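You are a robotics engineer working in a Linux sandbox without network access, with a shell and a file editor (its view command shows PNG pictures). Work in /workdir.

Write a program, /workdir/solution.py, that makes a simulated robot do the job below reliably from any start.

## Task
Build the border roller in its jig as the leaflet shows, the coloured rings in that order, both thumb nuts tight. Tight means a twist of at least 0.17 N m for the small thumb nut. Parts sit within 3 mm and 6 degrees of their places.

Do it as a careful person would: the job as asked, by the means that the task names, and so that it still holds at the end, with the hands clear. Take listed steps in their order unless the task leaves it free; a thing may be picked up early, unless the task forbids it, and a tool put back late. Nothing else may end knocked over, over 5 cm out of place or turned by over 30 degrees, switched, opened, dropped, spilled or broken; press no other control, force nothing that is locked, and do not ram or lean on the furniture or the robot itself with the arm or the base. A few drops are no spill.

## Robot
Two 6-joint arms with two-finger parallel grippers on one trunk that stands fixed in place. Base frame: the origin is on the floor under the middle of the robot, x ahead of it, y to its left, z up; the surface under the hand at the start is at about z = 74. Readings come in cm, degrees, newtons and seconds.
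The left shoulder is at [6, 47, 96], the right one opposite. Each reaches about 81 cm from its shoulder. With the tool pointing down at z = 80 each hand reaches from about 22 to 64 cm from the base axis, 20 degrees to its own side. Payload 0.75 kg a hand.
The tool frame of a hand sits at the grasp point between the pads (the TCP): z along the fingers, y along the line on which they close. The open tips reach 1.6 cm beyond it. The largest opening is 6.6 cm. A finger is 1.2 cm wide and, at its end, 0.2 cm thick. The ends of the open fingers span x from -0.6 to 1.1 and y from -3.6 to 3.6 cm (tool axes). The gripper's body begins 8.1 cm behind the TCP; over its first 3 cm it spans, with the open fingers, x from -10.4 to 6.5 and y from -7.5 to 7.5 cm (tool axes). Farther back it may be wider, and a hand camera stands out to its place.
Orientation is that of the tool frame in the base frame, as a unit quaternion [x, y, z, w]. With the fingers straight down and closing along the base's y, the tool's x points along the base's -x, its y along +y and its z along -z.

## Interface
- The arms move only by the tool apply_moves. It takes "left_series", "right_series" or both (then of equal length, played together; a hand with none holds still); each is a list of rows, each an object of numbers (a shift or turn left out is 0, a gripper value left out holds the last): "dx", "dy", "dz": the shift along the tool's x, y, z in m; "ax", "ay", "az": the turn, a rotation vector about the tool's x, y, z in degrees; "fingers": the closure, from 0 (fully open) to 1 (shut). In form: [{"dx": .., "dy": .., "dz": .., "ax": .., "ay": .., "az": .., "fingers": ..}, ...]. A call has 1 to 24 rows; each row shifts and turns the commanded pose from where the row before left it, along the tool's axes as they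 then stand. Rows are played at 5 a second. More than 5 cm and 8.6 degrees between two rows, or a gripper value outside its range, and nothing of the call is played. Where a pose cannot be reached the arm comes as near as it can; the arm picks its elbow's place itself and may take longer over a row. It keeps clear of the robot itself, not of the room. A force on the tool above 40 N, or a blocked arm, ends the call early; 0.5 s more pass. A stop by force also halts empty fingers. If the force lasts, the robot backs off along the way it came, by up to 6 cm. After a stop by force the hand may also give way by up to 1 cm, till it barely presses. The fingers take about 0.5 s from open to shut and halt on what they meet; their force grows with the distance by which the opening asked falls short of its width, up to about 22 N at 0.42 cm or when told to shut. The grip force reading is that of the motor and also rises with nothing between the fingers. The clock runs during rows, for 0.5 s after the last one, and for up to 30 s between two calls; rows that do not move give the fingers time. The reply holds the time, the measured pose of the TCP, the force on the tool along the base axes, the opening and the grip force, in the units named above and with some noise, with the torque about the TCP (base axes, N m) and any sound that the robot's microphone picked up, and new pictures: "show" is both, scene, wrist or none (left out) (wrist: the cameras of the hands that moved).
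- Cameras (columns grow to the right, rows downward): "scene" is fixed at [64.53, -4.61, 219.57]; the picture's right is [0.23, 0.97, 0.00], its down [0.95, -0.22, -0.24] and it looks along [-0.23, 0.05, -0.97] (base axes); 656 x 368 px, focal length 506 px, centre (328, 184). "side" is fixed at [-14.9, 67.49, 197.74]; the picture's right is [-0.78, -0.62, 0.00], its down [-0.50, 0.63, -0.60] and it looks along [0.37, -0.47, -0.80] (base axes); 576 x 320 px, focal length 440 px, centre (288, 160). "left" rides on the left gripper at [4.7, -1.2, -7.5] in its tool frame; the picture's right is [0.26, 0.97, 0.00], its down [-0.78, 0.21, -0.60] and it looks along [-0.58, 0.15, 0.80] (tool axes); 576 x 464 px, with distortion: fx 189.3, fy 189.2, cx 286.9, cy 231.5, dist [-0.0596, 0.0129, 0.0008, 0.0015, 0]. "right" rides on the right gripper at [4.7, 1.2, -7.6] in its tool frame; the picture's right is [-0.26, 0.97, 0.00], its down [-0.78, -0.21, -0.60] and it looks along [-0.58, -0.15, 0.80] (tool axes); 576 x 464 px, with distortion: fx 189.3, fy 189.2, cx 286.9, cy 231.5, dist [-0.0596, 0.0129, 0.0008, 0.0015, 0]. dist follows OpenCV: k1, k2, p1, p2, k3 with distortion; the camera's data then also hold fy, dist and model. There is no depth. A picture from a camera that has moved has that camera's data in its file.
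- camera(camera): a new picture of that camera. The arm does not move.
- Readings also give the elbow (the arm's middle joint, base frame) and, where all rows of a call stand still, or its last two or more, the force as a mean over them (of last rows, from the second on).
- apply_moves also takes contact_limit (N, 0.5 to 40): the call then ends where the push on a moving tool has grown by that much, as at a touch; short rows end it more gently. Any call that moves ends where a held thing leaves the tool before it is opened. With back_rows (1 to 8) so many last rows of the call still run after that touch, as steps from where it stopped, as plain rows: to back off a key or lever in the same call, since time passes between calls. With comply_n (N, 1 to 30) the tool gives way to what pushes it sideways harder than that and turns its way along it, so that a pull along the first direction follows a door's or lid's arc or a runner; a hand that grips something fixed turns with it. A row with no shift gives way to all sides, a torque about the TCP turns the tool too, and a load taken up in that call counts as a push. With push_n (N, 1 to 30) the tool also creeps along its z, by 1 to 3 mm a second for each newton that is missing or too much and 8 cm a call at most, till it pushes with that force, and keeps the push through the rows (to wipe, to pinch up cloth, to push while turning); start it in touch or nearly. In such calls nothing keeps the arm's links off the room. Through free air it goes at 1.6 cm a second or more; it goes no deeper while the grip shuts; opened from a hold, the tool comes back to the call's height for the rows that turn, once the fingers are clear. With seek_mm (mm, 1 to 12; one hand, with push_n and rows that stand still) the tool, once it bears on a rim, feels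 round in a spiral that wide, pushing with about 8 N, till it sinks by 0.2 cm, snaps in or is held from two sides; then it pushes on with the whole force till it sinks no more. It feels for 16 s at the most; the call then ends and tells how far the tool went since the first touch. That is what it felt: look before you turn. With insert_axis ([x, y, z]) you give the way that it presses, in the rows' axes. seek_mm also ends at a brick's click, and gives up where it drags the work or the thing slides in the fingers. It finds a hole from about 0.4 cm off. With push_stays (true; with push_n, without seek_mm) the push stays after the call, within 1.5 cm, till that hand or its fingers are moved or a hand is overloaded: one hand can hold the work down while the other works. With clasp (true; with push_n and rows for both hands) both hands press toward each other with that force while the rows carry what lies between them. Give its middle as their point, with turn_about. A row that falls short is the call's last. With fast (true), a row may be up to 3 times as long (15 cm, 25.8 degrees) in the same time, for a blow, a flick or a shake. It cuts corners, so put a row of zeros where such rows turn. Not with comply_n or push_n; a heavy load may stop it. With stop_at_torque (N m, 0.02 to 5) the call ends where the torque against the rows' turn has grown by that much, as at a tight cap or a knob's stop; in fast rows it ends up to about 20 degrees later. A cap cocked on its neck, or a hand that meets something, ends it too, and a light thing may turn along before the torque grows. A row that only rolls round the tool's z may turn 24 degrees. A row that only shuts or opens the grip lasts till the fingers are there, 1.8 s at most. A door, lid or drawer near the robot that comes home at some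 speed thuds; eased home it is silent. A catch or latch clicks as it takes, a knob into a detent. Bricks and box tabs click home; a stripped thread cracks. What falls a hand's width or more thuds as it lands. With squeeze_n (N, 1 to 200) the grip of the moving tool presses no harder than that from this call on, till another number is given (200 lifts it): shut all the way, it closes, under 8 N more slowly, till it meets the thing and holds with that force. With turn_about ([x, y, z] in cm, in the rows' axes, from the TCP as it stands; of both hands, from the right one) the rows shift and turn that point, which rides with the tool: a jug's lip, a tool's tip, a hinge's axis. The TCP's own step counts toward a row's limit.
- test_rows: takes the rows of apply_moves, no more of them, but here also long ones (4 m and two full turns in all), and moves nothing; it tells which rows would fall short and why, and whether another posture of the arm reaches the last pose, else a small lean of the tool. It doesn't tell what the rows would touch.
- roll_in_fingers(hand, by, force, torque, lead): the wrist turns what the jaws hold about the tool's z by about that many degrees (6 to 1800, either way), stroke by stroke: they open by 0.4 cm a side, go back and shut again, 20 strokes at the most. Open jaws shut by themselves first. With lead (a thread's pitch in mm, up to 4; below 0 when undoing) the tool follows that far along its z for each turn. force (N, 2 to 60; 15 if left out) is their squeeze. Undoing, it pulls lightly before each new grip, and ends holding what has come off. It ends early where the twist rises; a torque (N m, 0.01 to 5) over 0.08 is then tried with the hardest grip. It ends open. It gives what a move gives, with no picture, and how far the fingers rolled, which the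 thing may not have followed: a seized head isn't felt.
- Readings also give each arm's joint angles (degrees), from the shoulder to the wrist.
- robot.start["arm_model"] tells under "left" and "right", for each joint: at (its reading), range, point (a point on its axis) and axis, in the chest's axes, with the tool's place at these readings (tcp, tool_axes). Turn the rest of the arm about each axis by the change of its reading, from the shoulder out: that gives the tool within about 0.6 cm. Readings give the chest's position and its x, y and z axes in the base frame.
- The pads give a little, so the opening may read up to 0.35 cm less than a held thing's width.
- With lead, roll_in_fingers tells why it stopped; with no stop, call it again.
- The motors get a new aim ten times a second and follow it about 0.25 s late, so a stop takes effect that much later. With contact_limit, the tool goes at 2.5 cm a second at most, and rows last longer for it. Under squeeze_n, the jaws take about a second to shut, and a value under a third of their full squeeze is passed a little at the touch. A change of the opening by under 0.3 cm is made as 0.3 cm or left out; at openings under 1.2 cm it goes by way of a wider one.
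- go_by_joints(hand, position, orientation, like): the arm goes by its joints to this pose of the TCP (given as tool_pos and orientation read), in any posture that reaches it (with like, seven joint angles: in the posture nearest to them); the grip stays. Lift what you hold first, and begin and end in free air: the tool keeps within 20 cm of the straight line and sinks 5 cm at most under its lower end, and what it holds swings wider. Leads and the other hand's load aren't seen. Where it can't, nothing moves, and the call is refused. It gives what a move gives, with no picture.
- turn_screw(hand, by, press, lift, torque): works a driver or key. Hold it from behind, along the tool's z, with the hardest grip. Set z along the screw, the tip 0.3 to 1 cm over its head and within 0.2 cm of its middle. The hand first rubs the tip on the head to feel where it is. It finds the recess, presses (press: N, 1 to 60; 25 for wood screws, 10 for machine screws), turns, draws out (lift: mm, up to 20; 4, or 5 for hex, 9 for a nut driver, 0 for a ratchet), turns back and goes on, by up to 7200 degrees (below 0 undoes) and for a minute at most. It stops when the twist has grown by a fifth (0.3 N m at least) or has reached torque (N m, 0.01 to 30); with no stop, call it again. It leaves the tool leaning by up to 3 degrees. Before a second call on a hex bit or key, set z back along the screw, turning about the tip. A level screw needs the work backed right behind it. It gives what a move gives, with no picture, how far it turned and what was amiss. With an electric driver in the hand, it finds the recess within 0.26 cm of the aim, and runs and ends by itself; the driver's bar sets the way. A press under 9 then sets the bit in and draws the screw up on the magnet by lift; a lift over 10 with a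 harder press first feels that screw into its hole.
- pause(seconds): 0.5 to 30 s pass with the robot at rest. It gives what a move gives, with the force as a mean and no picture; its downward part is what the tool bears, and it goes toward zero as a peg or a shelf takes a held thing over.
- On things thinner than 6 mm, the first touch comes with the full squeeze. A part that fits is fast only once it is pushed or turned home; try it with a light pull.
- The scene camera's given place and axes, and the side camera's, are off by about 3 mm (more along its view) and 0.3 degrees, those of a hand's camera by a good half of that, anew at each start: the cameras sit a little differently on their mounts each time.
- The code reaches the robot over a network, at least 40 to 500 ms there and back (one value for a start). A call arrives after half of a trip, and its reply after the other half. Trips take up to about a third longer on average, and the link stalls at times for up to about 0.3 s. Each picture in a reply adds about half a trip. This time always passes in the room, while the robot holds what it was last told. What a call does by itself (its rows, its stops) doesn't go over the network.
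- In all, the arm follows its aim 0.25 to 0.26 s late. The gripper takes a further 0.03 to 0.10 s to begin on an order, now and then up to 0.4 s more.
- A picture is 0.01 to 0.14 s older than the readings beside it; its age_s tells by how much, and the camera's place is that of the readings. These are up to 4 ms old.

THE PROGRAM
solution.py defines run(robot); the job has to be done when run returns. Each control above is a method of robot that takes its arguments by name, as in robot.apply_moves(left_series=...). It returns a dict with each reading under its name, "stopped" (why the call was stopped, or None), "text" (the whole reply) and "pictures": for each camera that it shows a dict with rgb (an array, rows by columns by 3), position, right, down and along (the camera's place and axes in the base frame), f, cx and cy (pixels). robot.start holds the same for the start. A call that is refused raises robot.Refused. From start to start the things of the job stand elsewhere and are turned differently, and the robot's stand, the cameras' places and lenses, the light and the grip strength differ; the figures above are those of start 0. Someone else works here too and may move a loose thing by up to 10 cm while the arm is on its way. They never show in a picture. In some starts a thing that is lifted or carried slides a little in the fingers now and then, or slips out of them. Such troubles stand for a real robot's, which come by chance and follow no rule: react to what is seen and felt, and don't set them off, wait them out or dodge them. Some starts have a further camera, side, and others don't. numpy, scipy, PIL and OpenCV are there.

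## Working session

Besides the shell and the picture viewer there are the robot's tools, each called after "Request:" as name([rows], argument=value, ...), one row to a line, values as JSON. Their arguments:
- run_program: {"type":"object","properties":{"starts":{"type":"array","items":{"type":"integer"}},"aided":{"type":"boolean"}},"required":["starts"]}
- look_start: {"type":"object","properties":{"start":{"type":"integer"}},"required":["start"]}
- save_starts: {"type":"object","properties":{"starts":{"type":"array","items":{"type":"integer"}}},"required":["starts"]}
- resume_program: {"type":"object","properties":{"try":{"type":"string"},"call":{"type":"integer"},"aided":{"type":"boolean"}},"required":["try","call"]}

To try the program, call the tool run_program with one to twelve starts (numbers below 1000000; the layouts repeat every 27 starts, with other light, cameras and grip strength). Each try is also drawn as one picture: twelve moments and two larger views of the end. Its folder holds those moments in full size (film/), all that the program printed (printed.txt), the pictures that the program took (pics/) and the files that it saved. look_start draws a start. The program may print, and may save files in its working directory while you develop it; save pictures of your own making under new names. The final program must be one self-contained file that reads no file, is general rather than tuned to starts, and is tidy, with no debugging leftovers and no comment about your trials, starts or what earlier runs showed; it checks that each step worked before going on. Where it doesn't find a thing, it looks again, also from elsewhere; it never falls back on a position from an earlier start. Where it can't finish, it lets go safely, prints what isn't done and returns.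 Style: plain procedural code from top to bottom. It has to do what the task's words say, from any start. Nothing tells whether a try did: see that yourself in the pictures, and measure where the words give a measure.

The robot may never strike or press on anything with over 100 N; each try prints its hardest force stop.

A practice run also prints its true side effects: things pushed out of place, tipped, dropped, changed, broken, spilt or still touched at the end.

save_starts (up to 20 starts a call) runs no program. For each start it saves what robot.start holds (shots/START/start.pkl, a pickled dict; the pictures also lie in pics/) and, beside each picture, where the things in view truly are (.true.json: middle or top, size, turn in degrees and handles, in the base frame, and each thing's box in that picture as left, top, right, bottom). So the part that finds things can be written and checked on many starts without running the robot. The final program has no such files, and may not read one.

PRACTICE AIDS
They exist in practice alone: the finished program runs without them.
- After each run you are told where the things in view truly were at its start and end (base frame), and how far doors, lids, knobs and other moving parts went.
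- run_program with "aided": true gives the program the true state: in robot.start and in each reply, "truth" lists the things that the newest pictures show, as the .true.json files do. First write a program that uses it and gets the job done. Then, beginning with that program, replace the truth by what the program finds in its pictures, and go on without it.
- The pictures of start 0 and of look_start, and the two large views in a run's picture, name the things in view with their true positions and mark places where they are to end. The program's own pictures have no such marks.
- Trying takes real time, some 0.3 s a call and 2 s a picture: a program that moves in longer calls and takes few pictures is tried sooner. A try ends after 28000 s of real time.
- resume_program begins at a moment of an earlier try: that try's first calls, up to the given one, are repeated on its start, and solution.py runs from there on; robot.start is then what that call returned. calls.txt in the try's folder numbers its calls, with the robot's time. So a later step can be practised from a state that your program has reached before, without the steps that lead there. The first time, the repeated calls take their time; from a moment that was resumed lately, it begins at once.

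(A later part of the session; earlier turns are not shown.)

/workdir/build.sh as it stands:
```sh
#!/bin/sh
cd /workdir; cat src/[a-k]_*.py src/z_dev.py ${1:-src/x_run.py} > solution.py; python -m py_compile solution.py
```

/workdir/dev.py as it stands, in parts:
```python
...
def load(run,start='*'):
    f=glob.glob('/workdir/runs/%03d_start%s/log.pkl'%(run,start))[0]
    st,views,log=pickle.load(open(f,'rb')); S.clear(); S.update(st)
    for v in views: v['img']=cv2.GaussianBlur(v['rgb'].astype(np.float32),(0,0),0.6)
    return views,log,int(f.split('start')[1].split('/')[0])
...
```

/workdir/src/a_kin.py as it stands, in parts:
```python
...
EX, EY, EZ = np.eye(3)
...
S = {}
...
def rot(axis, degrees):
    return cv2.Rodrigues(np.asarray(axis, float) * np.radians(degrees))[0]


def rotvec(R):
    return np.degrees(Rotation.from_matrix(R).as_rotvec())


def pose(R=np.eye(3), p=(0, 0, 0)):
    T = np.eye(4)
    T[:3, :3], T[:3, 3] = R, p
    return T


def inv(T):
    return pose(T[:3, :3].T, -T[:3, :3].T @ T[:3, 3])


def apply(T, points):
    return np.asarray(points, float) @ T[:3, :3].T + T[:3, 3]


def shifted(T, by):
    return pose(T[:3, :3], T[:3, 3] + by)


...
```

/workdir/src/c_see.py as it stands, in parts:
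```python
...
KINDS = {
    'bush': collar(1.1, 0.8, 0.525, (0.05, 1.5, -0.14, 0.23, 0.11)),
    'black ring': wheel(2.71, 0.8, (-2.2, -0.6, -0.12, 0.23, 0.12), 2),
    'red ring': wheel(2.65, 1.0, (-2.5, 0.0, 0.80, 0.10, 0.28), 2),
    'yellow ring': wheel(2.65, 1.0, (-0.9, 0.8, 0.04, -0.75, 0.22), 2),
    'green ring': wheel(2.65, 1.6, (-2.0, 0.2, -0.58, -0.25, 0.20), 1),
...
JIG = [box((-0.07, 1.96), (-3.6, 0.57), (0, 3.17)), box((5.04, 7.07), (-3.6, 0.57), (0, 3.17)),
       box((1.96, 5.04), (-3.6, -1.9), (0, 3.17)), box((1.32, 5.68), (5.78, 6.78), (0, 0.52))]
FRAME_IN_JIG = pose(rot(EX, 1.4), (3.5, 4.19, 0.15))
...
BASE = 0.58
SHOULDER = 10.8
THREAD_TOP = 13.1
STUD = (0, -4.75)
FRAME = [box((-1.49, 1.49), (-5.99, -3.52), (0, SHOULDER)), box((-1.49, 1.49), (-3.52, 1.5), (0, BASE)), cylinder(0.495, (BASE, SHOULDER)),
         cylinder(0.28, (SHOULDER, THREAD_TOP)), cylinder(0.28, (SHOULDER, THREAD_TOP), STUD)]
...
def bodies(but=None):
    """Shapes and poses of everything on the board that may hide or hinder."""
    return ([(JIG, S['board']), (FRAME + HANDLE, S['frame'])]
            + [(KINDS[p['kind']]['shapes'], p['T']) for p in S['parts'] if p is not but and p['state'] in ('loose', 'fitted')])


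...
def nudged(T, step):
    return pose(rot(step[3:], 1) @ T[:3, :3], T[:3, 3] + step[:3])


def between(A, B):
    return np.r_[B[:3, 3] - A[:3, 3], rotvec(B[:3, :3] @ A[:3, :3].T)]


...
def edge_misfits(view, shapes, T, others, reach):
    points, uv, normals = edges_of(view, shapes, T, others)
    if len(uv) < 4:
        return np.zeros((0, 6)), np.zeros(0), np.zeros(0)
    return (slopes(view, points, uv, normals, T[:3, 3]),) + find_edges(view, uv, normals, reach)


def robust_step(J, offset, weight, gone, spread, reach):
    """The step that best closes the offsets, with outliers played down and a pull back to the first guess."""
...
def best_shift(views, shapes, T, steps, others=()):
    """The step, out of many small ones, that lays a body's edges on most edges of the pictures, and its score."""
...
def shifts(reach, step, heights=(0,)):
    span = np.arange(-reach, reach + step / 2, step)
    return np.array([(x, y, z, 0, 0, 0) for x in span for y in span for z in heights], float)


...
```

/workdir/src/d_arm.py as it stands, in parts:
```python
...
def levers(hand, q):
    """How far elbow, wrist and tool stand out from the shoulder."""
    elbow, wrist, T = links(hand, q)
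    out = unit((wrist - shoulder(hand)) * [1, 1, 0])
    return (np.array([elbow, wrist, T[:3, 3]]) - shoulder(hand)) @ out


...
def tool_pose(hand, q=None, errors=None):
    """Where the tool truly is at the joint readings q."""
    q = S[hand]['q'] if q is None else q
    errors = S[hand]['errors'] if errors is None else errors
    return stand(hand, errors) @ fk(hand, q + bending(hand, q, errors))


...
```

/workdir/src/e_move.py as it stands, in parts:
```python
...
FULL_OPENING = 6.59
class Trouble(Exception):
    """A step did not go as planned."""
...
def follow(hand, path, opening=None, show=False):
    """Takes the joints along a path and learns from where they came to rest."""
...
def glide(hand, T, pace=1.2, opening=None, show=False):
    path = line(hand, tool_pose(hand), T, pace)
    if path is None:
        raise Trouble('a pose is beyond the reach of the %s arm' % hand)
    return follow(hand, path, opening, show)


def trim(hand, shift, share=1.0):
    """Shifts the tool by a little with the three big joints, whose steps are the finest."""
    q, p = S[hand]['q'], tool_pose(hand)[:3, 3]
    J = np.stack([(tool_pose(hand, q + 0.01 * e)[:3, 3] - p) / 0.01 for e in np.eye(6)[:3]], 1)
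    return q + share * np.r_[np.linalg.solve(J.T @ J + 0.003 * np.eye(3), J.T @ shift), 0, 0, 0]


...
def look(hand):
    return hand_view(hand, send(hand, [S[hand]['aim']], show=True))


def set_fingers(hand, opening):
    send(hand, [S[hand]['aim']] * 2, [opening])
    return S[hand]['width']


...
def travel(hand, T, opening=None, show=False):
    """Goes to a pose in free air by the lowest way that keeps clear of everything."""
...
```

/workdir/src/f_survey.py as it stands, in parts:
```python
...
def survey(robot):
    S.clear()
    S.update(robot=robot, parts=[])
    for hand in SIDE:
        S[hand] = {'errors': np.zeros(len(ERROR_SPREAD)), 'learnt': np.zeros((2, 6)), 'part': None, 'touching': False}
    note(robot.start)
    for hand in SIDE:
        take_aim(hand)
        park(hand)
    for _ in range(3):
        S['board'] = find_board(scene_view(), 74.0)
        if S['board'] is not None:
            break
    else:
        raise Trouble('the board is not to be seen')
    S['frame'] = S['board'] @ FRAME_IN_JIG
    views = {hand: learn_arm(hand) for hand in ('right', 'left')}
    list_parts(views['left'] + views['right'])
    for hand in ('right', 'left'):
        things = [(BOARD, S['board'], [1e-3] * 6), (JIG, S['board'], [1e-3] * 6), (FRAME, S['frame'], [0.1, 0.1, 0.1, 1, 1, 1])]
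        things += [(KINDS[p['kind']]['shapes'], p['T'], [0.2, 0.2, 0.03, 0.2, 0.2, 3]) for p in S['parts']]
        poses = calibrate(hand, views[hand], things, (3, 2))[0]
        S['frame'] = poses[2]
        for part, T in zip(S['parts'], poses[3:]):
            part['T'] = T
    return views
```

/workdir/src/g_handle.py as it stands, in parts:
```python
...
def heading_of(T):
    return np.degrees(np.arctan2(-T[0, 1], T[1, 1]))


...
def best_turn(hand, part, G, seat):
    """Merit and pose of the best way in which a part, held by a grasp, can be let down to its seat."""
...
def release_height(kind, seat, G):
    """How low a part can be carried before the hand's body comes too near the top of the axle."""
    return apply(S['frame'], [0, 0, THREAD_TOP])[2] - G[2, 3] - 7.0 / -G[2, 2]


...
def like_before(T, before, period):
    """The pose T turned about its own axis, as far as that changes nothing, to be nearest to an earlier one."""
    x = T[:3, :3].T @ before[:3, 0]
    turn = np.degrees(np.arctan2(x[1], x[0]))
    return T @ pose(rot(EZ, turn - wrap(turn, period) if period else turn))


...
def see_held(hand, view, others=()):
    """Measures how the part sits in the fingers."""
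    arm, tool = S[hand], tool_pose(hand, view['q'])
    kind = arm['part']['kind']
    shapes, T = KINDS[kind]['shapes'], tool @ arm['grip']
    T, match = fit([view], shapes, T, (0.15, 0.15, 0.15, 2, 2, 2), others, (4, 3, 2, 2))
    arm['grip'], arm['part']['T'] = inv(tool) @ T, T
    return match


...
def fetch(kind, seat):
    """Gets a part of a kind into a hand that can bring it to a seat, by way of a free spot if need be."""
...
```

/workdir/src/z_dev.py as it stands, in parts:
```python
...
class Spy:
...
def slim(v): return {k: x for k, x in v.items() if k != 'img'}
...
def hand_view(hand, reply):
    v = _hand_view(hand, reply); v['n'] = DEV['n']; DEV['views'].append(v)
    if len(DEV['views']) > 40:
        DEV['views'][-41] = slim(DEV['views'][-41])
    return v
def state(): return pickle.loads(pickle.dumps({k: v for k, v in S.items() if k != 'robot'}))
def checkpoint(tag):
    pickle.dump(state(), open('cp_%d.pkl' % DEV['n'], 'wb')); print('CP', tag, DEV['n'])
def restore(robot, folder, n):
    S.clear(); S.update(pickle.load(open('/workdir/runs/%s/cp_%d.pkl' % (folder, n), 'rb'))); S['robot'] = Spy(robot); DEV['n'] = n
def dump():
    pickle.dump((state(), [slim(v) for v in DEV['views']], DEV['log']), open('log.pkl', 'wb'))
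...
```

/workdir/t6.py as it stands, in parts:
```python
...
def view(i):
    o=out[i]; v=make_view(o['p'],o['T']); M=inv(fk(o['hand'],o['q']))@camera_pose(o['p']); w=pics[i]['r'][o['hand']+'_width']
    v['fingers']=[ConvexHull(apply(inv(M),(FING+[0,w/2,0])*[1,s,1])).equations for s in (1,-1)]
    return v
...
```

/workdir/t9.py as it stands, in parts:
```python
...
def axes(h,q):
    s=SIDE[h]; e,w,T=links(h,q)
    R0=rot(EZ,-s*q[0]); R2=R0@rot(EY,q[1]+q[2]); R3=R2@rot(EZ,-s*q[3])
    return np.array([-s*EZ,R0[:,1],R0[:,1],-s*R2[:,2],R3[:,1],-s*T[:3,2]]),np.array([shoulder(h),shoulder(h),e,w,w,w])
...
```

View /workdir/runs/013_start6/pics/066_left.png

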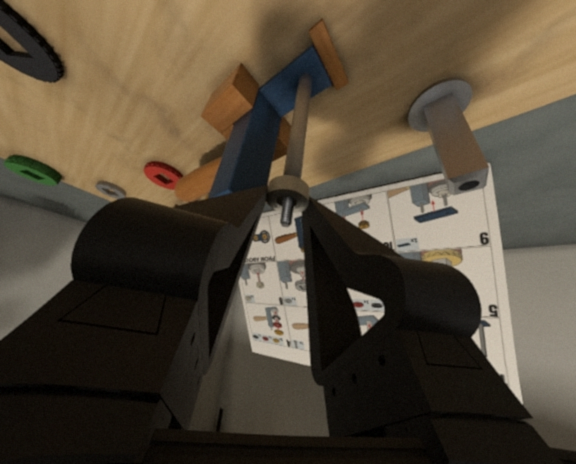

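View /workdir/runs/013_start6/film.png

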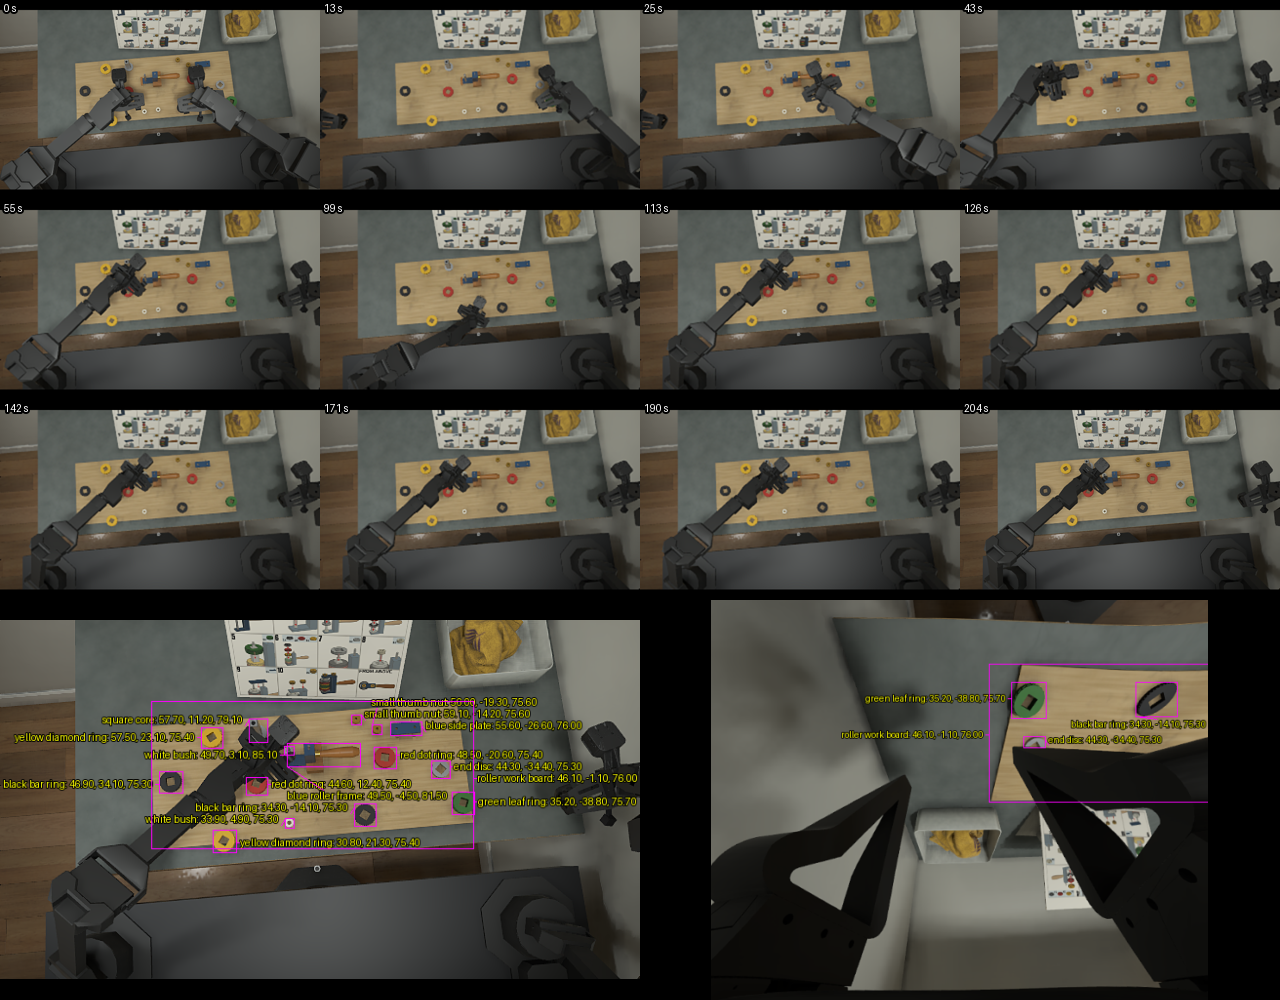

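```bash
cd /workdir && python - <<'E'
import json
print({tuple(t['name'] for t in json.load(open(f'/workdir/shots/{s}/pics/000_scene.true.json'))['things'] if 'ring' in t['name']) for s in range(27)})
E
cat > src/h_fit.py <<'E'

# ---------------------------------------------------------------- measuring the work in the jig

PIVOT = np.array([0, -4.75, 1.5])


def fitted(kind=None):
    return [p for p in S['parts'] if p['state'] == 'fitted' and kind in (None, p['kind'])]


def move_frame(T):
    S['frame'] = T
    for part in fitted():
        part['T'] = T @ part['seat']


def fit_work(view, others, reaches):
    """Fits the jig, the frame in it and the core on the frame, each within its play, and tells how well the frame matches."""
    first, cores = S['board'], fitted('core')
    spread = np.array([0.2, 0.2, 0.12, 0.15, 0.15, 0.4] + [0.04, 0.08, 0.04, 0.8, 0.8, 1.5] + [0.015, 0.015, 0.02, 0.2, 0.2, 20] * len(cores))
    for reach in reaches:
        chain = [(JIG, S['board'], np.zeros(3)), (FRAME, S['frame'], PIVOT)] + [(KINDS['core']['shapes'], p['T'], np.zeros(3)) for p in cores]
        guesses = [first, S['board'] @ FRAME_IN_JIG] + [like_before(S['frame'] @ pose(p=p['seat'][2, 3] * EZ), p['T'], 0) for p in cores]
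        centres = [apply(T, pivot) for _, T, pivot in chain]
        rows = []
        for k, (shapes, T, _) in enumerate(chain):
            J, offset, weight = edge_misfits(view, shapes, T, bodies() + others, reach)
            blocks = [np.c_[J[:, :3], J[:, 3:] + np.radians(np.cross(T[:3, 3] - c, J[:, :3]))] * (i <= k) for i, c in enumerate(centres)]
            rows.append((np.hstack(blocks), offset, weight))
        gone = np.concatenate([between(guess @ pose(p=pivot), T @ pose(p=pivot)) for guess, (_, T, pivot) in zip(guesses, chain)])
        step = robust_step(*map(np.concatenate, zip(*rows)), gone, spread, reach)
        moves = [nudged(pose(p=c), s) @ pose(p=-c) for c, s in zip(centres, step.reshape(-1, 6))]
        for core in cores:
            core['seat'] = inv(S['frame']) @ moves[2] @ core['T']
        S['board'] = moves[0] @ S['board']
        move_frame(moves[0] @ moves[1] @ S['frame'])
    J, offset, weight = map(np.concatenate, zip(*rows[1:]))
    return (weight * np.exp(-0.5 * ((offset - J @ step) / 0.6) ** 2)).sum() / (len(weight) + 8)


def see_work(hand, view):
    """Measures the frame, the core on it and the held part in one picture."""
    arm = S[hand]
    held = [(KINDS[arm['part']['kind']]['shapes'], tool_pose(hand, view['q']) @ arm['grip'])] if arm['part'] else []
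    turns_ = np.array([(a, b, c) for a in np.arange(-2, 2.1, 0.5) for b in np.arange(-2, 2.1, 0.5) for c in np.arange(-4, 4.1, 1.0)])
    steps = np.c_[np.cross(np.radians(turns_), -S['frame'][:3, :3] @ PIVOT), turns_]
    move_frame(best_shift([view], FRAME, S['frame'], steps, bodies() + held)[0])
    for core in fitted('core'):
        starts = [core['T'] @ pose(rot(EZ, turn)) for turn in range(-45, 45, 5)]
        T = max((best_shift([view], KINDS['core']['shapes'], T, shifts(0.1, 0.1), bodies() + held) for T in starts), key=lambda b: b[1])[0]
        core['seat'] = like_before(pose(p=core['seat'][2, 3] * EZ), inv(S['frame']) @ T, 0)
        core['T'] = S['frame'] @ core['seat']
    match = fit_work(view, held, (4, 3, 2, 2))
    held_match = see_held(hand, view, bodies()) if held else 0
    DEV['m'] = (match, held_match)
    return match
E
cat > t19.py <<'E'
exec(open('dev.py').read())
DEV={}
V,log,s=load(13)
S['frame']=S['board']@FRAME_IN_JIG; B0=S['board'].copy()
L={n:r for n,_,_,r in log}
for v in V:
    t=time.time(); see_work('left',v)
    at=inv(S['frame'])@S['left']['part']['T']; F=inv(S['board'])@S['frame']
    print(v['n'],'at',at[:3,3],'m',np.array(DEV['m']),'board',between(B0,S['board']),'frame',apply(F,PIVOT)-apply(FRAME_IN_JIG,PIVOT),rotvec(F[:3,:3]),'grip',S['left']['grip'][:3,3],'%.1f'%(time.time()-t))
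E
python t19.py
```

```text
{('black bar ring', 'red dot ring', 'yellow diamond ring', 'green leaf ring', 'yellow diamond ring', 'red dot ring', 'black bar ring')}
50 at [-0.1  -0.06 11.04] m [0.5  0.65] board [-0.01  0.03  0.04 -0.01 -0.06 -0.18] frame [ 0.01  0.01 -0.01] [1.57 0.28 0.02] grip [0.88 0.   1.84] 0.2
52 at [-0.05 -0.09 11.27] m [0.5  0.67] board [-0.03  0.04  0.04 -0.03 -0.1  -0.18] frame [ 0.02 -0.   -0.02] [1.44 0.2  0.09] grip [0.89 0.01 1.84] 0.1
56 at [ 0.07 -0.09 11.13] m [0.5  0.68] board [-0.02  0.01  0.04 -0.04 -0.15 -0.14] frame [ 0.01 -0.   -0.02] [ 1.48  0.33 -0.03] grip [0.85 0.03 1.87] 0.1
58 at [ 0.01 -0.1  10.74] m [0.52 0.66] board [-0.03  0.01  0.03 -0.05 -0.16 -0.2 ] frame [ 0.02 -0.01  0.03] [ 1.27  1.91 -1.32] grip [ 0.87 -0.02  1.85] 0.2
60 at [ 0.08 -0.15 10.72] m [0.5  0.65] board [ 0.    0.01  0.03 -0.09 -0.13 -0.14] frame [-0.01  0.01  0.04] [ 0.8   2.49 -1.14] grip [0.89 0.01 1.87] 0.2
62 at [ 0.18 -0.14 10.93] m [0.51 0.65] board [-0.02  0.01  0.04 -0.1  -0.12 -0.2 ] frame [ 0.01  0.03 -0.01] [ 1.22  0.98 -1.8 ] grip [0.86 0.   1.89] 0.2
66 at [ 0.2  -0.07 11.17] m [0.52 0.65] board [-0.    0.01  0.06 -0.13 -0.14 -0.21] frame [ 0.01  0.03 -0.02] [ 1.04  0.36 -1.22] grip [0.83 0.03 1.81] 0.1
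68 at [ 0.24 -0.12 10.88] m [0.52 0.68] board [-0.02  0.01  0.01 -0.16 -0.12 -0.24] frame [ 0.03 -0.   -0.03] [ 0.4   1.74 -1.08] grip [ 0.89 -0.02  1.8 ] 0.1
70 at [ 0.21 -0.16 10.86] m [0.53 0.69] board [ 0.01 -0.02  0.02 -0.21 -0.11 -0.3 ] frame [ 0.03 -0.01 -0.01] [ 0.31  1.8  -0.85] grip [ 0.86 -0.02  1.82] 0.1
72 at [ 0.2  -0.19 11.04] m [0.51 0.67] board [-0.   -0.02  0.03 -0.24 -0.13 -0.32] frame [ 0.02  0.02 -0.04] [ 0.53  0.8  -1.84] grip [0.87 0.01 1.81] 0.1
75 at [ 0.05  0.16 11.3 ] m [0.53 0.69] board [ 0.02 -0.03  0.02 -0.26 -0.18 -0.28] frame [ 0.02  0.02 -0.04] [ 0.7   0.37 -1.67] grip [ 0.86 -0.    1.81] 0.1
77 at [ 0.23  0.03 10.87] m [0.53 0.69] board [ 0.02 -0.    0.02 -0.28 -0.2  -0.26] frame [ 0.04  0.02 -0.04] [ 0.44  0.67 -1.84] grip [0.9  0.04 1.79] 0.1
79 at [ 0.2   0.02 10.89] m [0.54 0.71] board [ 0.03 -0.02 -0.01 -0.31 -0.19 -0.25] frame [ 0.04  0.01 -0.06] [ 0.53  0.93 -2.28] grip [0.87 0.01 1.79] 0.1
81 at [ 0.21 -0.02 11.15] m [0.55 0.71] board [ 0.01 -0.04  0.01 -0.34 -0.21 -0.23] frame [ 0.03  0.01 -0.04] [ 0.45  0.8  -2.37] grip [0.88 0.01 1.79] 0.1
85 at [ 0.13 -0.22 11.19] m [0.52 0.72] board [ 0.02 -0.01  0.02 -0.35 -0.22 -0.33] frame [ 0.01  0.04 -0.05] [ 0.6   0.53 -2.19] grip [0.86 0.05 1.84] 0.1
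87 at [ 0.17 -0.16 10.85] m [0.54 0.72] board [ 0.07 -0.06 -0.   -0.37 -0.19 -0.33] frame [ 0.03  0.02 -0.04] [ 0.66  1.33 -1.98] grip [0.87 0.04 1.82] 0.1
89 at [ 0.18 -0.14 10.85] m [0.55 0.7 ] board [ 0.09 -0.11 -0.01 -0.38 -0.21 -0.28] frame [ 0.04 -0.   -0.03] [ 0.53  1.14 -2.07] grip [0.89 0.03 1.81] 0.2
91 at [ 0.21 -0.18 11.08] m [0.53 0.69] board [ 0.09 -0.12  0.02 -0.39 -0.23 -0.31] frame [ 0.01  0.05 -0.03] [ 0.95  0.72 -1.88] grip [0.89 0.02 1.81] 0.1
95 at [-0.03 -0.06 11.14] m [0.58 0.75] board [ 0.09 -0.11  0.01 -0.4  -0.23 -0.28] frame [ 0.03  0.04 -0.03] [ 0.91  0.44 -1.86] grip [0.89 0.02 1.86] 0.1
97 at [ 0.06 -0.04  9.92] m [0.56 0.7 ] board [ 0.09 -0.1  -0.   -0.41 -0.25 -0.31] frame [ 0.06  0.01 -0.04] [ 0.62  0.2  -1.74] grip [0.89 0.03 1.84] 0.1
99 at [ 0.02  0.07 11.28] m [0.58 0.72] board [ 0.09 -0.11  0.04 -0.4  -0.28 -0.3 ] frame [ 0.05  0.02 -0.03] [ 0.78  0.46 -1.88] grip [0.88 0.   1.81] 0.1
103 at [-0.12  0.3  10.95] m [0.6  0.71] board [ 0.1  -0.12 -0.   -0.41 -0.27 -0.24] frame [ 0.03  0.05 -0.03] [ 0.63  0.56 -1.68] grip [ 0.89 -0.01  1.78] 0.1
105 at [-0.11  0.07  9.74] m [0.56 0.68] board [ 0.09 -0.09  0.01 -0.41 -0.26 -0.23] frame [ 0.04  0.05 -0.01] [ 0.89  0.54 -1.38] grip [ 0.89 -0.02  1.83] 0.1
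```

```bash
cd /workdir && python - <<'E'
import re
p='src/h_fit.py'; s=open(p).read()
s=s.replace("first, cores = S['board'], fitted('core')\n    spread = np.array([0.2, 0.2, 0.12, 0.15, 0.15, 0.4]","cores = fitted('core')\n    spread = np.array([0.25, 0.25, 0.1, 0.08, 0.08, 0.3]")
s=s.replace("chain = [(JIG, S['board'],","chain = [(JIG, S['jig'],").replace("guesses = [first, S['board'] @ FRAME_IN_JIG]","guesses = [S['board'], S['jig'] @ FRAME_IN_JIG]").replace("S['board'] = moves[0] @ S['board']","S['jig'] = moves[0] @ S['jig']")
open(p,'w').write(s)
p='src/c_see.py'; s=open(p).read()
s=s.replace("return ([(JIG, S['board']), (FRAME","return ([(JIG, S['jig']), (FRAME")
open(p,'w').write(s)
p='src/f_survey.py'; s=open(p).read()
s=s.replace("    S['frame'] = S['board'] @ FRAME_IN_JIG\n","    S.update(jig=S['board'], frame=S['board'] @ FRAME_IN_JIG)\n")
open(p,'w').write(s)
p='src/z_dev.py'; s=open(p).read()
s=s.replace("S['robot'] = Spy(robot); DEV['n'] = n","S['robot'] = Spy(robot); DEV['n'] = n; S.setdefault('jig', S['board'])")
s=s.replace("v['n'] = DEV['n']; DEV['views'].append(v)\n    if len(DEV['views']) > 40:\n        DEV['views'][-41] = slim(DEV['views'][-41])\n","v['n'] = DEV['n']; DEV['views'].append(dict(slim(v), S=state()))\n")
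open(p,'w').write(s)
p='src/g_handle.py'; s=open(p).read()
s=s.replace("""    arm['grip'], arm['part']['T'] = inv(tool) @ T, T
    return match""","""    change = between(arm['grip'], inv(tool) @ T)
    steady = np.linalg.norm(change[:3]) < 0.1 and np.linalg.norm(change[3:]) < 2
    arm['grip'] = nudged(arm['grip'], change * (0.4 if steady else 1.0))
    arm['part']['T'] = tool @ arm['grip']
    return match""")
open(p,'w').write(s)
E
cat > src/i_stack.py <<'E'

# ---------------------------------------------------------------- putting parts on the axle

ORDER = ['bush', 'core', 'black ring', 'red ring', 'yellow ring', 'green ring', 'yellow ring', 'red ring', 'black ring', 'end disc', 'bush']
CORE_LENGTH = 8.5


def next_seat(kind):
    """Where the next part belongs, in the frame's axes."""
    stack = fitted()
    if kind == 'side plate':
        return pose(p=(0, STUD[1] / 2, SHOULDER))
    level = BASE + sum(KINDS[p['kind']]['height'] for p in stack)
    return pose(fitted('core')[0]['seat'][:3, :3] if 'ring' in kind or kind == 'end disc' else np.eye(3), level * EZ)


def catch_level(kind):
    """The height in the frame of the edge that a part must pass with little play."""
    if kind == 'side plate':
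        return THREAD_TOP
    return SHOULDER if kind in ('bush', 'core') else fitted('core')[0]['seat'][2, 3] + CORE_LENGTH


def held_pose(hand):
    return tool_pose(hand) @ S[hand]['grip']


def align(hand, T, within, degrees, tries=5):
    """Brings the held part to a pose by the readings."""
    for _ in range(tries):
        miss = between(held_pose(hand), T)
        if abs(miss[5]) > degrees or np.linalg.norm(miss[3:5]) > 1.2:
            glide(hand, T @ inv(S[hand]['grip']))
        elif np.linalg.norm(miss[:2]) > within or abs(miss[2]) > 0.1:
            follow(hand, [trim(hand, miss[:3], 0.8)])
        else:
            return True
    return False


def dip(hand, depth, show=False):
    """Lowers the tool by the shoulder joint alone, which keeps it closest to a straight way."""
    q = S[hand]['q']
    turn = np.degrees(depth / levers(hand, q)[2]) * np.eye(6)[1]
    return follow(hand, [q + turn * share for share in (0.35, 0.7, 1.0)], show=show)


def report(hand, tag, goal):
    m = between(goal, held_pose(hand))
    h = rot(EZ, -heading_of(tool_pose(hand)))
    print('   %-6s n%d fwd %5.2f left %5.2f z %5.2f  tilt %4.1f %4.1f yaw %4.1f' % (tag, DEV['n'], *(h @ m[:3]), *(h @ m[3:])), 'm %.2f %.2f' % DEV['m'],
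          'frame', rotvec((inv(S['jig']) @ S['frame'])[:3, :3]), 'F', DEV['last'].get(hand + '_force'))


def slide_on(hand):
    """Threads the held part on, lets it down as far as the hand can follow and lets go."""
    arm = S[hand]
    part = arm['part']
    kind = part['kind']
    chosen = best_turn(hand, part, inv(arm['grip']), S['frame'] @ next_seat(kind))[1]

    def place(level, aside=(0, 0, 0)):
        seat = next_seat(kind)
        seat[:2, 3] += sum(p['seat'][:2, 3] for p in fitted('core')) * (KINDS[kind]['period'] == 90)
        seat[2, 3] = level
        return shifted(like_before(S['frame'] @ seat, chosen, KINDS[kind]['period'] * (kind != 'core')), aside)

    edge = catch_level(kind)
    see_work(hand, travel(hand, place(THREAD_TOP + 1.0) @ inv(arm['grip']), show=True))
    report(hand, 'over', place(edge))
    align(hand, place(THREAD_TOP + 0.5), 0.08, 1.5)
    see_work(hand, look(hand))
    report(hand, 'over', place(edge))
    if edge < THREAD_TOP:
        align(hand, place(THREAD_TOP + 0.3), 0.08, 1.5)
        see_work(hand, glide(hand, place(edge + 0.5) @ inv(arm['grip']), 0.5, show=True))
        report(hand, 'near', place(edge))
    for attempt in range(12):
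        align(hand, place(edge + 0.2), 0.035, 0.8, 6)
        report(hand, 'hover', place(edge))
        arm['touching'] = True
        view = dip(hand, between(place(edge), held_pose(hand))[2] + 0.45, show=True)
        report(hand, 'dip', place(edge))
        depth = -between(place(edge), held_pose(hand))[2]
        see_work(hand, view)
        report(hand, 'seen', place(edge))
        if depth > 0.25:
            break
        see_work(hand, dip(hand, -0.35 - depth, show=True))
        report(hand, 'up', place(edge))
        arm['touching'] = False
    else:
        raise Trouble('the %s does not go on' % kind)
    seat = S['frame'] @ next_seat(kind)
    low = max(release_height(kind, seat, inv(arm['grip'])) - S['frame'][2, 3], next_seat(kind)[2, 3] + 0.2)
    if low < edge - 0.5:
        see_work(hand, glide(hand, place(low) @ inv(arm['grip']), 0.5, show=True))
        report(hand, 'low', place(low))
    at = inv(S['frame']) @ held_pose(hand)
    set_fingers(hand, min(KINDS[kind]['width'] + 1.0, FULL_OPENING))
    arm.update(part=None, touching=False)
    part.update(state='fitted', seat=like_before(next_seat(kind), at, 0))
    move_frame(S['frame'])
    view = glide(hand, shifted(tool_pose(hand), (THREAD_TOP + 1.5 - at[2, 3]) * EZ), show=True)
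    see_work(hand, view)
    T, score = best_shift([view], KINDS[kind]['shapes'], part['T'], shifts(0.0, 0.1, np.arange(-1, 1, 0.05)), bodies(part))
    print('DONE', kind, 'pecks', attempt + 1, 'seat', between(part['T'], T)[2], score)
E
cat > src/x_run.py <<'E'
def run(robot):
    restore(robot, '011_start6', 28)
    S['frame'] = S['board'] @ FRAME_IN_JIG
    try:
        slide_on('left')
        checkpoint('bush')
        for kind in ORDER[1:4]:
            hand = fetch(kind, S['frame'] @ next_seat(kind))
            checkpoint('holding ' + kind)
            slide_on(hand)
    finally:
        dump()
E
./build.sh
```

```text
(no output)
```

Request:
resume_program(try="011_start6", call=28)

```text
start 6: the program ran to its end; ended at 346 s after 161 calls; force stops 0; side effects: none; picture: runs/014_start6/film.png
truly, at the start (base frame, cm): white bush middle [33.8, 5.0, 75.3], turned -169.0 degrees; square core middle [57.6, 11.3, 79.1], turned -177.0 degrees; black bar ring middle [46.8, 34.2, 75.3], turned -174.0 degrees; red dot ring middle [48.4, -20.5, 75.4], turned -13.0 degrees; yellow diamond ring middle [30.7, 21.4, 75.4], turned 145.0 degrees; green leaf ring middle [35.1, -38.7, 75.7], turned 67.0 degrees; yellow diamond ring middle [57.4, 23.2, 75.4], turned -62.0 degrees; red dot ring middle [44.5, 12.5, 75.4], turned -25.0 degrees; black bar ring middle [34.2, -14.0, 75.3], turned 143.0 degrees; end disc middle [44.2, -34.3, 75.3], turned 133.0 degrees; white bush middle [34.2, -1.9, 75.3], turned -163.0 degrees; blue side plate middle [55.5, -26.5, 76.0], turned -90.0 degrees; small thumb nut middle [59.0, -14.1, 75.6], turned 48.0 degrees; small thumb nut middle [55.9, -19.2, 75.6], turned 88.0 degrees; blue roller frame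 middle [49.5, -4.6, 81.4], turned -90.0 degrees; roller work board middle [46.0, -1.0, 76.0], turned -90.0 degrees
truly, at the end (base frame, cm): white bush middle [33.8, 5.0, 75.3], turned -170.0 degrees; square core middle [49.4, 3.3, 80.5], turned -133.0 degrees; black bar ring middle [49.3, 3.3, 77.1], turned 47.0 degrees; red dot ring middle [48.4, -20.5, 75.4], turned -13.0 degrees; yellow diamond ring middle [30.7, 21.4, 75.4], turned 145.0 degrees; green leaf ring middle [35.1, -38.7, 75.7], turned 67.0 degrees; yellow diamond ring middle [57.4, 23.2, 75.4], turned -62.0 degrees; red dot ring middle [49.3, 3.3, 78.0], turned -133.0 degrees; black bar ring middle [34.2, -14.0, 75.3], turned 143.0 degrees; end disc middle [44.2, -34.3, 75.3], turned 133.0 degrees; white bush middle [49.4, 3.3, 75.9], turned -177.0 degrees; blue side plate middle [55.5, -26.5, 76.0], turned -90.0 degrees; small thumb nut middle [59.0, -14.1, 75.6], turned 48.0 degrees; small thumb nut middle [55.9, -19.2, 75.6], turned 88.0 degrees; blue roller frame middle [49.5, -4.4, 81.5], turned -90.0 degrees; roller work board middle [46.0, -1.0, 76.0], turned -90.0 degrees
m 0.50 0.57 frame [0.12 0.38 0.01] F [-1.9, 2.5, 0.5]
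   dip    n166 fwd -0.06 left -0.11 z -0.07  tilt -0.5  1.2 yaw -0.1 m 0.50 0.57 frame [0.12 0.38 0.01] F [-4.3, 3.1, 4.0]
   seen   n166 fwd -0.04 left -0.07 z -0.06  tilt -0.6  1.6 yaw -0.3 m 0.55 0.57 frame [-0.07  0.18  0.37] F [-4.3, 3.1, 4.0]
   up     n167 fwd -0.23 left -0.19 z  0.11  tilt -0.8  2.1 yaw -2.5 m 0.53 0.56 frame [-0.08  0.23  0.2 ] F [-0.2, 0.1, -4.5]
   hover  n168 fwd -0.01 left -0.02 z  0.14  tilt  0.2  0.3 yaw -0.7 m 0.53 0.56 frame [-0.08  0.23  0.2 ] F [8.8, -7.3, -2.0]
   dip    n169 fwd  0.04 left -0.08 z -0.16  tilt -0.0  0.2 yaw -0.3 m 0.53 0.56 frame [-0.08  0.23  0.2 ] F [-4.0, 3.5, 4.4]
   seen   n169 fwd  0.14 left -0.06 z -0.20  tilt -0.1 -0.0 yaw  0.5 m 0.55 0.55 frame [0.16 0.21 0.47] F [-4.0, 3.5, 4.4]
   up     n170 fwd  0.18 left -0.09 z  0.34  tilt -0.1  0.6 yaw -1.5 m 0.51 0.58 frame [-0.65 -0.01  0.78] F [7.1, -6.4, -2.0]
   hover  n176 fwd -0.02 left -0.07 z  0.10  tilt -0.0  0.1 yaw -0.2 m 0.51 0.58 frame [-0.65 -0.01  0.78] F [-5.0, 3.7, 0.1]
   dip    n177 fwd  0.07 left -0.03 z -0.02  tilt -0.0 -0.0 yaw -0.1 m 0.51 0.58 frame [-0.65 -0.01  0.78] F [-2.5, 2.0, 2.5]
   seen   n177 fwd -0.08 left -0.07 z -0.04  tilt  0.0 -0.5 yaw -2.7 m 0.56 0.58 frame [-0.27  0.22  0.21] F [-2.5, 2.0, 2.5]
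   up     n178 fwd  0.08 left  0.07 z  0.46  tilt -0.1 -0.6 yaw -2.4 m 0.56 0.59 frame [-0.46  0.01  0.28] F [5.4, -4.5, -3.2]
   hover  n179 fwd  0.00 left  0.01 z  0.26  tilt  0.1  0.1 yaw -0.3 m 0.56 0.59 frame [-0.46  0.01  0.28] F [8.4, -7.4, -2.7]
   dip    n180 fwd -0.05 left  0.00 z -0.01  tilt  0.3  0.1 yaw -0.2 m 0.56 0.59 frame [-0.46  0.01  0.28] F [-2.6, 2.1, 5.7]
   seen   n180 fwd -0.09 left -0.03 z  0.00  tilt  0.4 -0.1 yaw -0.9 m 0.56 0.57 frame [-0.15  0.18  0.43] F [-2.6, 2.1, 5.7]
   up     n181 fwd -0.01 left  0.02 z  0.44  tilt  0.3 -0.5 yaw  0.5 m 0.54 0.60 frame [-0.02  0.2   0.75] F [7.6, -7.4, -2.7]
   hover  n185 fwd -0.02 left -0.00 z  0.20  tilt  0.2  0.1 yaw  0.5 m 0.54 0.60 frame [-0.02  0.2   0.75] F [-4.2, 4.1, 0.9]
   dip    n186 fwd  0.12 left  0.02 z -0.25  tilt  0.1 -0.2 yaw  0.6 m 0.54 0.60 frame [-0.02  0.2   0.75] F [-0.6, 1.1, 2.3]
   seen   n186 fwd  0.04 left  0.01 z -0.20  tilt  0.2  0.0 yaw -0.6 m 0.55 0.57 frame [-0.19  0.19  0.36] F [-0.6, 1.1, 2.3]
   low    n187 fwd -0.03 left -0.04 z  0.15  tilt -0.0  1.3 yaw  1.4 m 0.68 0.67 frame [-0.15 -0.08  0.94] F [0.6, -0.1, 2.6]
DONE red ring pecks 5 seat -0.25 0.2045296317652652
```

```bash
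cd /workdir && cut -c1-150 runs/014_start6/printed.txt | head -90
```

```text
   over   n29 fwd -0.04 left -0.00 z  4.78  tilt  0.3  0.4 yaw -0.0 m 0.52 0.73 frame [ 1.42  0.1  -0.26] F [-6.9, 6.7, -0.4]
   over   n35 fwd  0.05 left  0.03 z  2.84  tilt -0.1  0.1 yaw -0.1 m 0.52 0.73 frame [ 1.44  0.09 -0.39] F [0.9, -0.7, -3.3]
   near   n41 fwd  0.00 left -0.06 z  0.40  tilt  0.0  0.3 yaw  0.1 m 0.49 0.71 frame [1.43 0.18 0.11] F [0.6, -2.0, 2.1]
   hover  n47 fwd  0.03 left  0.01 z  0.19  tilt -0.1  0.2 yaw  0.1 m 0.49 0.71 frame [1.43 0.18 0.11] F [7.9, -8.2, -2.8]
   dip    n48 fwd -0.18 left  0.09 z -0.65  tilt -0.0  0.7 yaw  0.4 m 0.49 0.71 frame [1.43 0.18 0.11] F [-1.5, 1.1, 0.8]
   seen   n48 fwd -0.05 left -0.02 z -0.58  tilt  0.6  1.1 yaw  0.3 m 0.51 0.65 frame [0.82 0.44 0.37] F [-1.5, 1.1, 0.8]
   low    n49 fwd  0.02 left  0.03 z  0.10  tilt -1.0  1.5 yaw  0.1 m 0.50 0.71 frame [ 0.6  -1.35 -0.46] F [0.9, -1.7, 2.8]
DONE bush pecks 1 seat 0.0 0.2257850688436757
CP bush 51
plan core 0.815755895696127 left
took core left 1.91 match 0.6321772648286803 [-0.03 -0.    0.23  0.06 -0.83 -0.57]
CP holding core 61
   over   n63 fwd -0.01 left -0.00 z  3.37  tilt  0.1  0.4 yaw  0.2 m 0.45 0.58 frame [ 1.61 -0.05  0.18] F [-6.5, 7.8, -2.1]
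   over   n69 fwd  0.05 left -0.25 z  2.53  tilt -0.1 -0.4 yaw  0.3 m 0.47 0.57 frame [1.47 0.04 0.63] F [9.0, -8.6, -0.8]
   near   n75 fwd -0.11 left -0.07 z  0.46  tilt -0.3 -1.0 yaw  0.1 m 0.45 0.61 frame [1.85 0.02 0.37] F [0.9, -1.0, 1.7]
   hover  n81 fwd -0.09 left -0.02 z  0.05  tilt -0.5 -0.6 yaw  0.4 m 0.45 0.61 frame [1.85 0.02 0.37] F [-7.3, 7.8, -1.8]
   dip    n82 fwd  0.08 left  0.03 z -0.19  tilt -0.5 -0.8 yaw  0.4 m 0.45 0.61 frame [1.85 0.02 0.37] F [-1.2, 0.7, 0.5]
   seen   n82 fwd  0.13 left  0.01 z -0.21  tilt -0.3 -1.0 yaw  0.5 m 0.42 0.63 frame [1.63 0.06 0.57] F [-1.2, 0.7, 0.5]
   up     n83 fwd  0.26 left -0.04 z  0.53  tilt -0.4 -1.7 yaw  0.3 m 0.45 0.59 frame [1.75 0.08 0.61] F [7.0, -7.5, -1.8]
   hover  n89 fwd -0.06 left -0.03 z  0.05  tilt  0.0  0.1 yaw -0.2 m 0.45 0.59 frame [1.75 0.08 0.61] F [-2.0, 2.4, -0.5]
   dip    n90 fwd -0.09 left  0.00 z -0.24  tilt  0.0  0.5 yaw -0.2 m 0.45 0.59 frame [1.75 0.08 0.61] F [-6.7, 7.4, 0.6]
   seen   n90 fwd  0.19 left -0.19 z -0.10  tilt  1.1  1.5 yaw -0.2 m 0.49 0.60 frame [0.22 0.17 1.04] F [-6.7, 7.4, 0.6]
   up     n91 fwd  0.04 left -0.00 z  0.31  tilt -0.1 -0.2 yaw -0.1 m 0.44 0.63 frame [1.76 0.11 0.91] F [6.4, -6.0, -2.3]
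   hover  n97 fwd  0.08 left -0.12 z  0.39  tilt -0.1 -0.4 yaw -0.2 m 0.44 0.63 frame [1.76 0.11 0.91] F [1.6, -2.3, -3.9]
   dip    n98 fwd -0.02 left -0.05 z -0.17  tilt -0.2  0.4 yaw -0.0 m 0.44 0.63 frame [1.76 0.11 0.91] F [-6.7, 6.9, -0.2]
   seen   n98 fwd  0.19 left -0.20 z -0.07  tilt  0.6  1.2 yaw -0.1 m 0.44 0.61 frame [0.6  0.12 1.26] F [-6.7, 6.9, -0.2]
   up     n99 fwd  0.12 left -0.07 z  0.15  tilt  0.1 -0.0 yaw -0.2 m 0.47 0.59 frame [1.76 0.14 1.19] F [0.7, -0.4, -4.6]
   hover  n101 fwd  0.02 left  0.01 z  0.12  tilt -0.1 -0.2 yaw -0.2 m 0.47 0.59 frame [1.76 0.14 1.19] F [9.2, -9.2, -0.2]
   dip    n102 fwd -0.16 left  0.21 z -0.45  tilt  0.2  0.3 yaw  0.1 m 0.47 0.59 frame [1.76 0.14 1.19] F [-2.5, 1.8, 0.6]
   seen   n102 fwd  0.05 left  0.03 z -0.29  tilt  1.1  1.5 yaw  0.2 m 0.47 0.61 frame [0.35 0.08 0.98] F [-2.5, 1.8, 0.6]
   low    n103 fwd  0.02 left -0.08 z  0.10  tilt -0.8 -0.8 yaw -0.1 m 0.39 0.62 frame [ 1.54 -0.3   0.23] F [1.5, -1.6, 2.9]
DONE core pecks 4 seat -0.04999999999999716 0.27978790638058687
plan black ring 0.8226386769240227 left
took black ring left 5.12 match 0.6125483119278079 [-0.12  0.12  0.34  0.48 -0.48  0.46]
CP holding black ring 117
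   over   n119 fwd  0.03 left -0.25 z  4.28  tilt  0.5  0.2 yaw -0.1 m 0.57 0.58 frame [-0.59 -0.02  0.44] F [1.4, -1.9, 2.5]
   over   n125 fwd -0.10 left -0.04 z  3.59  tilt  0.3  0.6 yaw  0.7 m 0.59 0.57 frame [-0.39  0.03  0.39] F [-5.0, 4.4, -0.2]
   near   n127 fwd -0.11 left -0.18 z  0.25  tilt  0.1  0.6 yaw  0.2 m 0.49 0.56 frame [-0.7   0.15  0.21] F [-1.2, 1.3, 1.3]
   hover  n133 fwd  0.07 left -0.07 z  0.27  tilt  0.1  0.4 yaw -0.1 m 0.49 0.56 frame [-0.7   0.15  0.21] F [-6.3, 5.8, -0.2]
   dip    n134 fwd  0.16 left -0.05 z -0.27  tilt  0.1  0.4 yaw -0.2 m 0.49 0.56 frame [-0.7   0.15  0.21] F [-3.4, 3.4, 2.4]
   seen   n134 fwd  0.13 left -0.04 z -0.28  tilt -0.0  0.2 yaw -0.3 m 0.50 0.55 frame [-0.36  0.15  0.35] F [-3.4, 3.4, 2.4]
   low    n135 fwd  0.06 left -0.05 z  0.36  tilt -0.6  0.7 yaw  0.2 m 0.68 0.42 frame [0.53 0.16 0.35] F [-0.5, -0.9, 3.5]
DONE black ring pecks 1 seat -0.20000000000000284 0.26099431383740773
plan red ring 0.8403839370190076 left
took red ring left 5.11 match 0.7005098200660052 [-0.15  0.09  0.24  0.73 -0.6  -0.38]
CP holding red ring 147
   over   n149 fwd -0.09 left -0.22 z  4.09  tilt  0.2 -1.5 yaw -2.6 m 0.57 0.60 frame [0.88 0.41 0.32] F [1.6, -1.6, 1.6]
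   over   n154 fwd  0.14 left  0.07 z  3.80  tilt  0.3  0.0 yaw  1.1 m 0.57 0.61 frame [0.89 0.44 0.44] F [-1.9, 2.0, 0.5]
   near   n159 fwd  0.13 left -0.09 z  0.72  tilt -0.1  1.0 yaw  0.1 m 0.50 0.57 frame [0.12 0.38 0.01] F [1.5, -1.2, 2.3]
   hover  n165 fwd -0.04 left -0.08 z  0.02  tilt -0.1  1.2 yaw  0.0 m 0.50 0.57 frame [0.12 0.38 0.01] F [-1.9, 2.5, 0.5]
   dip    n166 fwd -0.06 left -0.11 z -0.07  tilt -0.5  1.2 yaw -0.1 m 0.50 0.57 frame [0.12 0.38 0.01] F [-4.3, 3.1, 4.0]
   seen   n166 fwd -0.04 left -0.07 z -0.06  tilt -0.6  1.6 yaw -0.3 m 0.55 0.57 frame [-0.07  0.18  0.37] F [-4.3, 3.1, 4.0]
   up     n167 fwd -0.23 left -0.19 z  0.11  tilt -0.8  2.1 yaw -2.5 m 0.53 0.56 frame [-0.08  0.23  0.2 ] F [-0.2, 0.1, -4.5]
   hover  n168 fwd -0.01 left -0.02 z  0.14  tilt  0.2  0.3 yaw -0.7 m 0.53 0.56 frame [-0.08  0.23  0.2 ] F [8.8, -7.3, -2.0]
   dip    n169 fwd  0.04 left -0.08 z -0.16  tilt -0.0  0.2 yaw -0.3 m 0.53 0.56 frame [-0.08  0.23  0.2 ] F [-4.0, 3.5, 4.4]
   seen   n169 fwd  0.14 left -0.06 z -0.20  tilt -0.1 -0.0 yaw  0.5 m 0.55 0.55 frame [0.16 0.21 0.47] F [-4.0, 3.5, 4.4]
   up     n170 fwd  0.18 left -0.09 z  0.34  tilt -0.1  0.6 yaw -1.5 m 0.51 0.58 frame [-0.65 -0.01  0.78] F [7.1, -6.4, -2.0]
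   hover  n176 fwd -0.02 left -0.07 z  0.10  tilt -0.0  0.1 yaw -0.2 m 0.51 0.58 frame [-0.65 -0.01  0.78] F [-5.0, 3.7, 0.1]
   dip    n177 fwd  0.07 left -0.03 z -0.02  tilt -0.0 -0.0 yaw -0.1 m 0.51 0.58 frame [-0.65 -0.01  0.78] F [-2.5, 2.0, 2.5]
   seen   n177 fwd -0.08 left -0.07 z -0.04  tilt  0.0 -0.5 yaw -2.7 m 0.56 0.58 frame [-0.27  0.22  0.21] F [-2.5, 2.0, 2.5]
   up     n178 fwd  0.08 left  0.07 z  0.46  tilt -0.1 -0.6 yaw -2.4 m 0.56 0.59 frame [-0.46  0.01  0.28] F [5.4, -4.5, -3.2]
   hover  n179 fwd  0.00 left  0.01 z  0.26  tilt  0.1  0.1 yaw -0.3 m 0.56 0.59 frame [-0.46  0.01  0.28] F [8.4, -7.4, -2.7]
   dip    n180 fwd -0.05 left  0.00 z -0.01  tilt  0.3  0.1 yaw -0.2 m 0.56 0.59 frame [-0.46  0.01  0.28] F [-2.6, 2.1, 5.7]
   seen   n180 fwd -0.09 left -0.03 z  0.00  tilt  0.4 -0.1 yaw -0.9 m 0.56 0.57 frame [-0.15  0.18  0.43] F [-2.6, 2.1, 5.7]
   up     n181 fwd -0.01 left  0.02 z  0.44  tilt  0.3 -0.5 yaw  0.5 m 0.54 0.60 frame [-0.02  0.2   0.75] F [7.6, -7.4, -2.7]
   hover  n185 fwd -0.02 left -0.00 z  0.20  tilt  0.2  0.1 yaw  0.5 m 0.54 0.60 frame [-0.02  0.2   0.75] F [-4.2, 4.1, 0.9]
   dip    n186 fwd  0.12 left  0.02 z -0.25  tilt  0.1 -0.2 yaw  0.6 m 0.54 0.60 frame [-0.02  0.2   0.75] F [-0.6, 1.1, 2.3]
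   seen   n186 fwd  0.04 left  0.01 z -0.20  tilt  0.2  0.0 yaw -0.6 m 0.55 0.57 frame [-0.19  0.19  0.36] F [-0.6, 1.1, 2.3]
   low    n187 fwd -0.03 left -0.04 z  0.15  tilt -0.0  1.3 yaw  1.4 m 0.68 0.67 frame [-0.15 -0.08  0.94] F [0.6, -0.1, 2.6]
DONE red ring pecks 5 seat -0.25 0.2045296317652652
```

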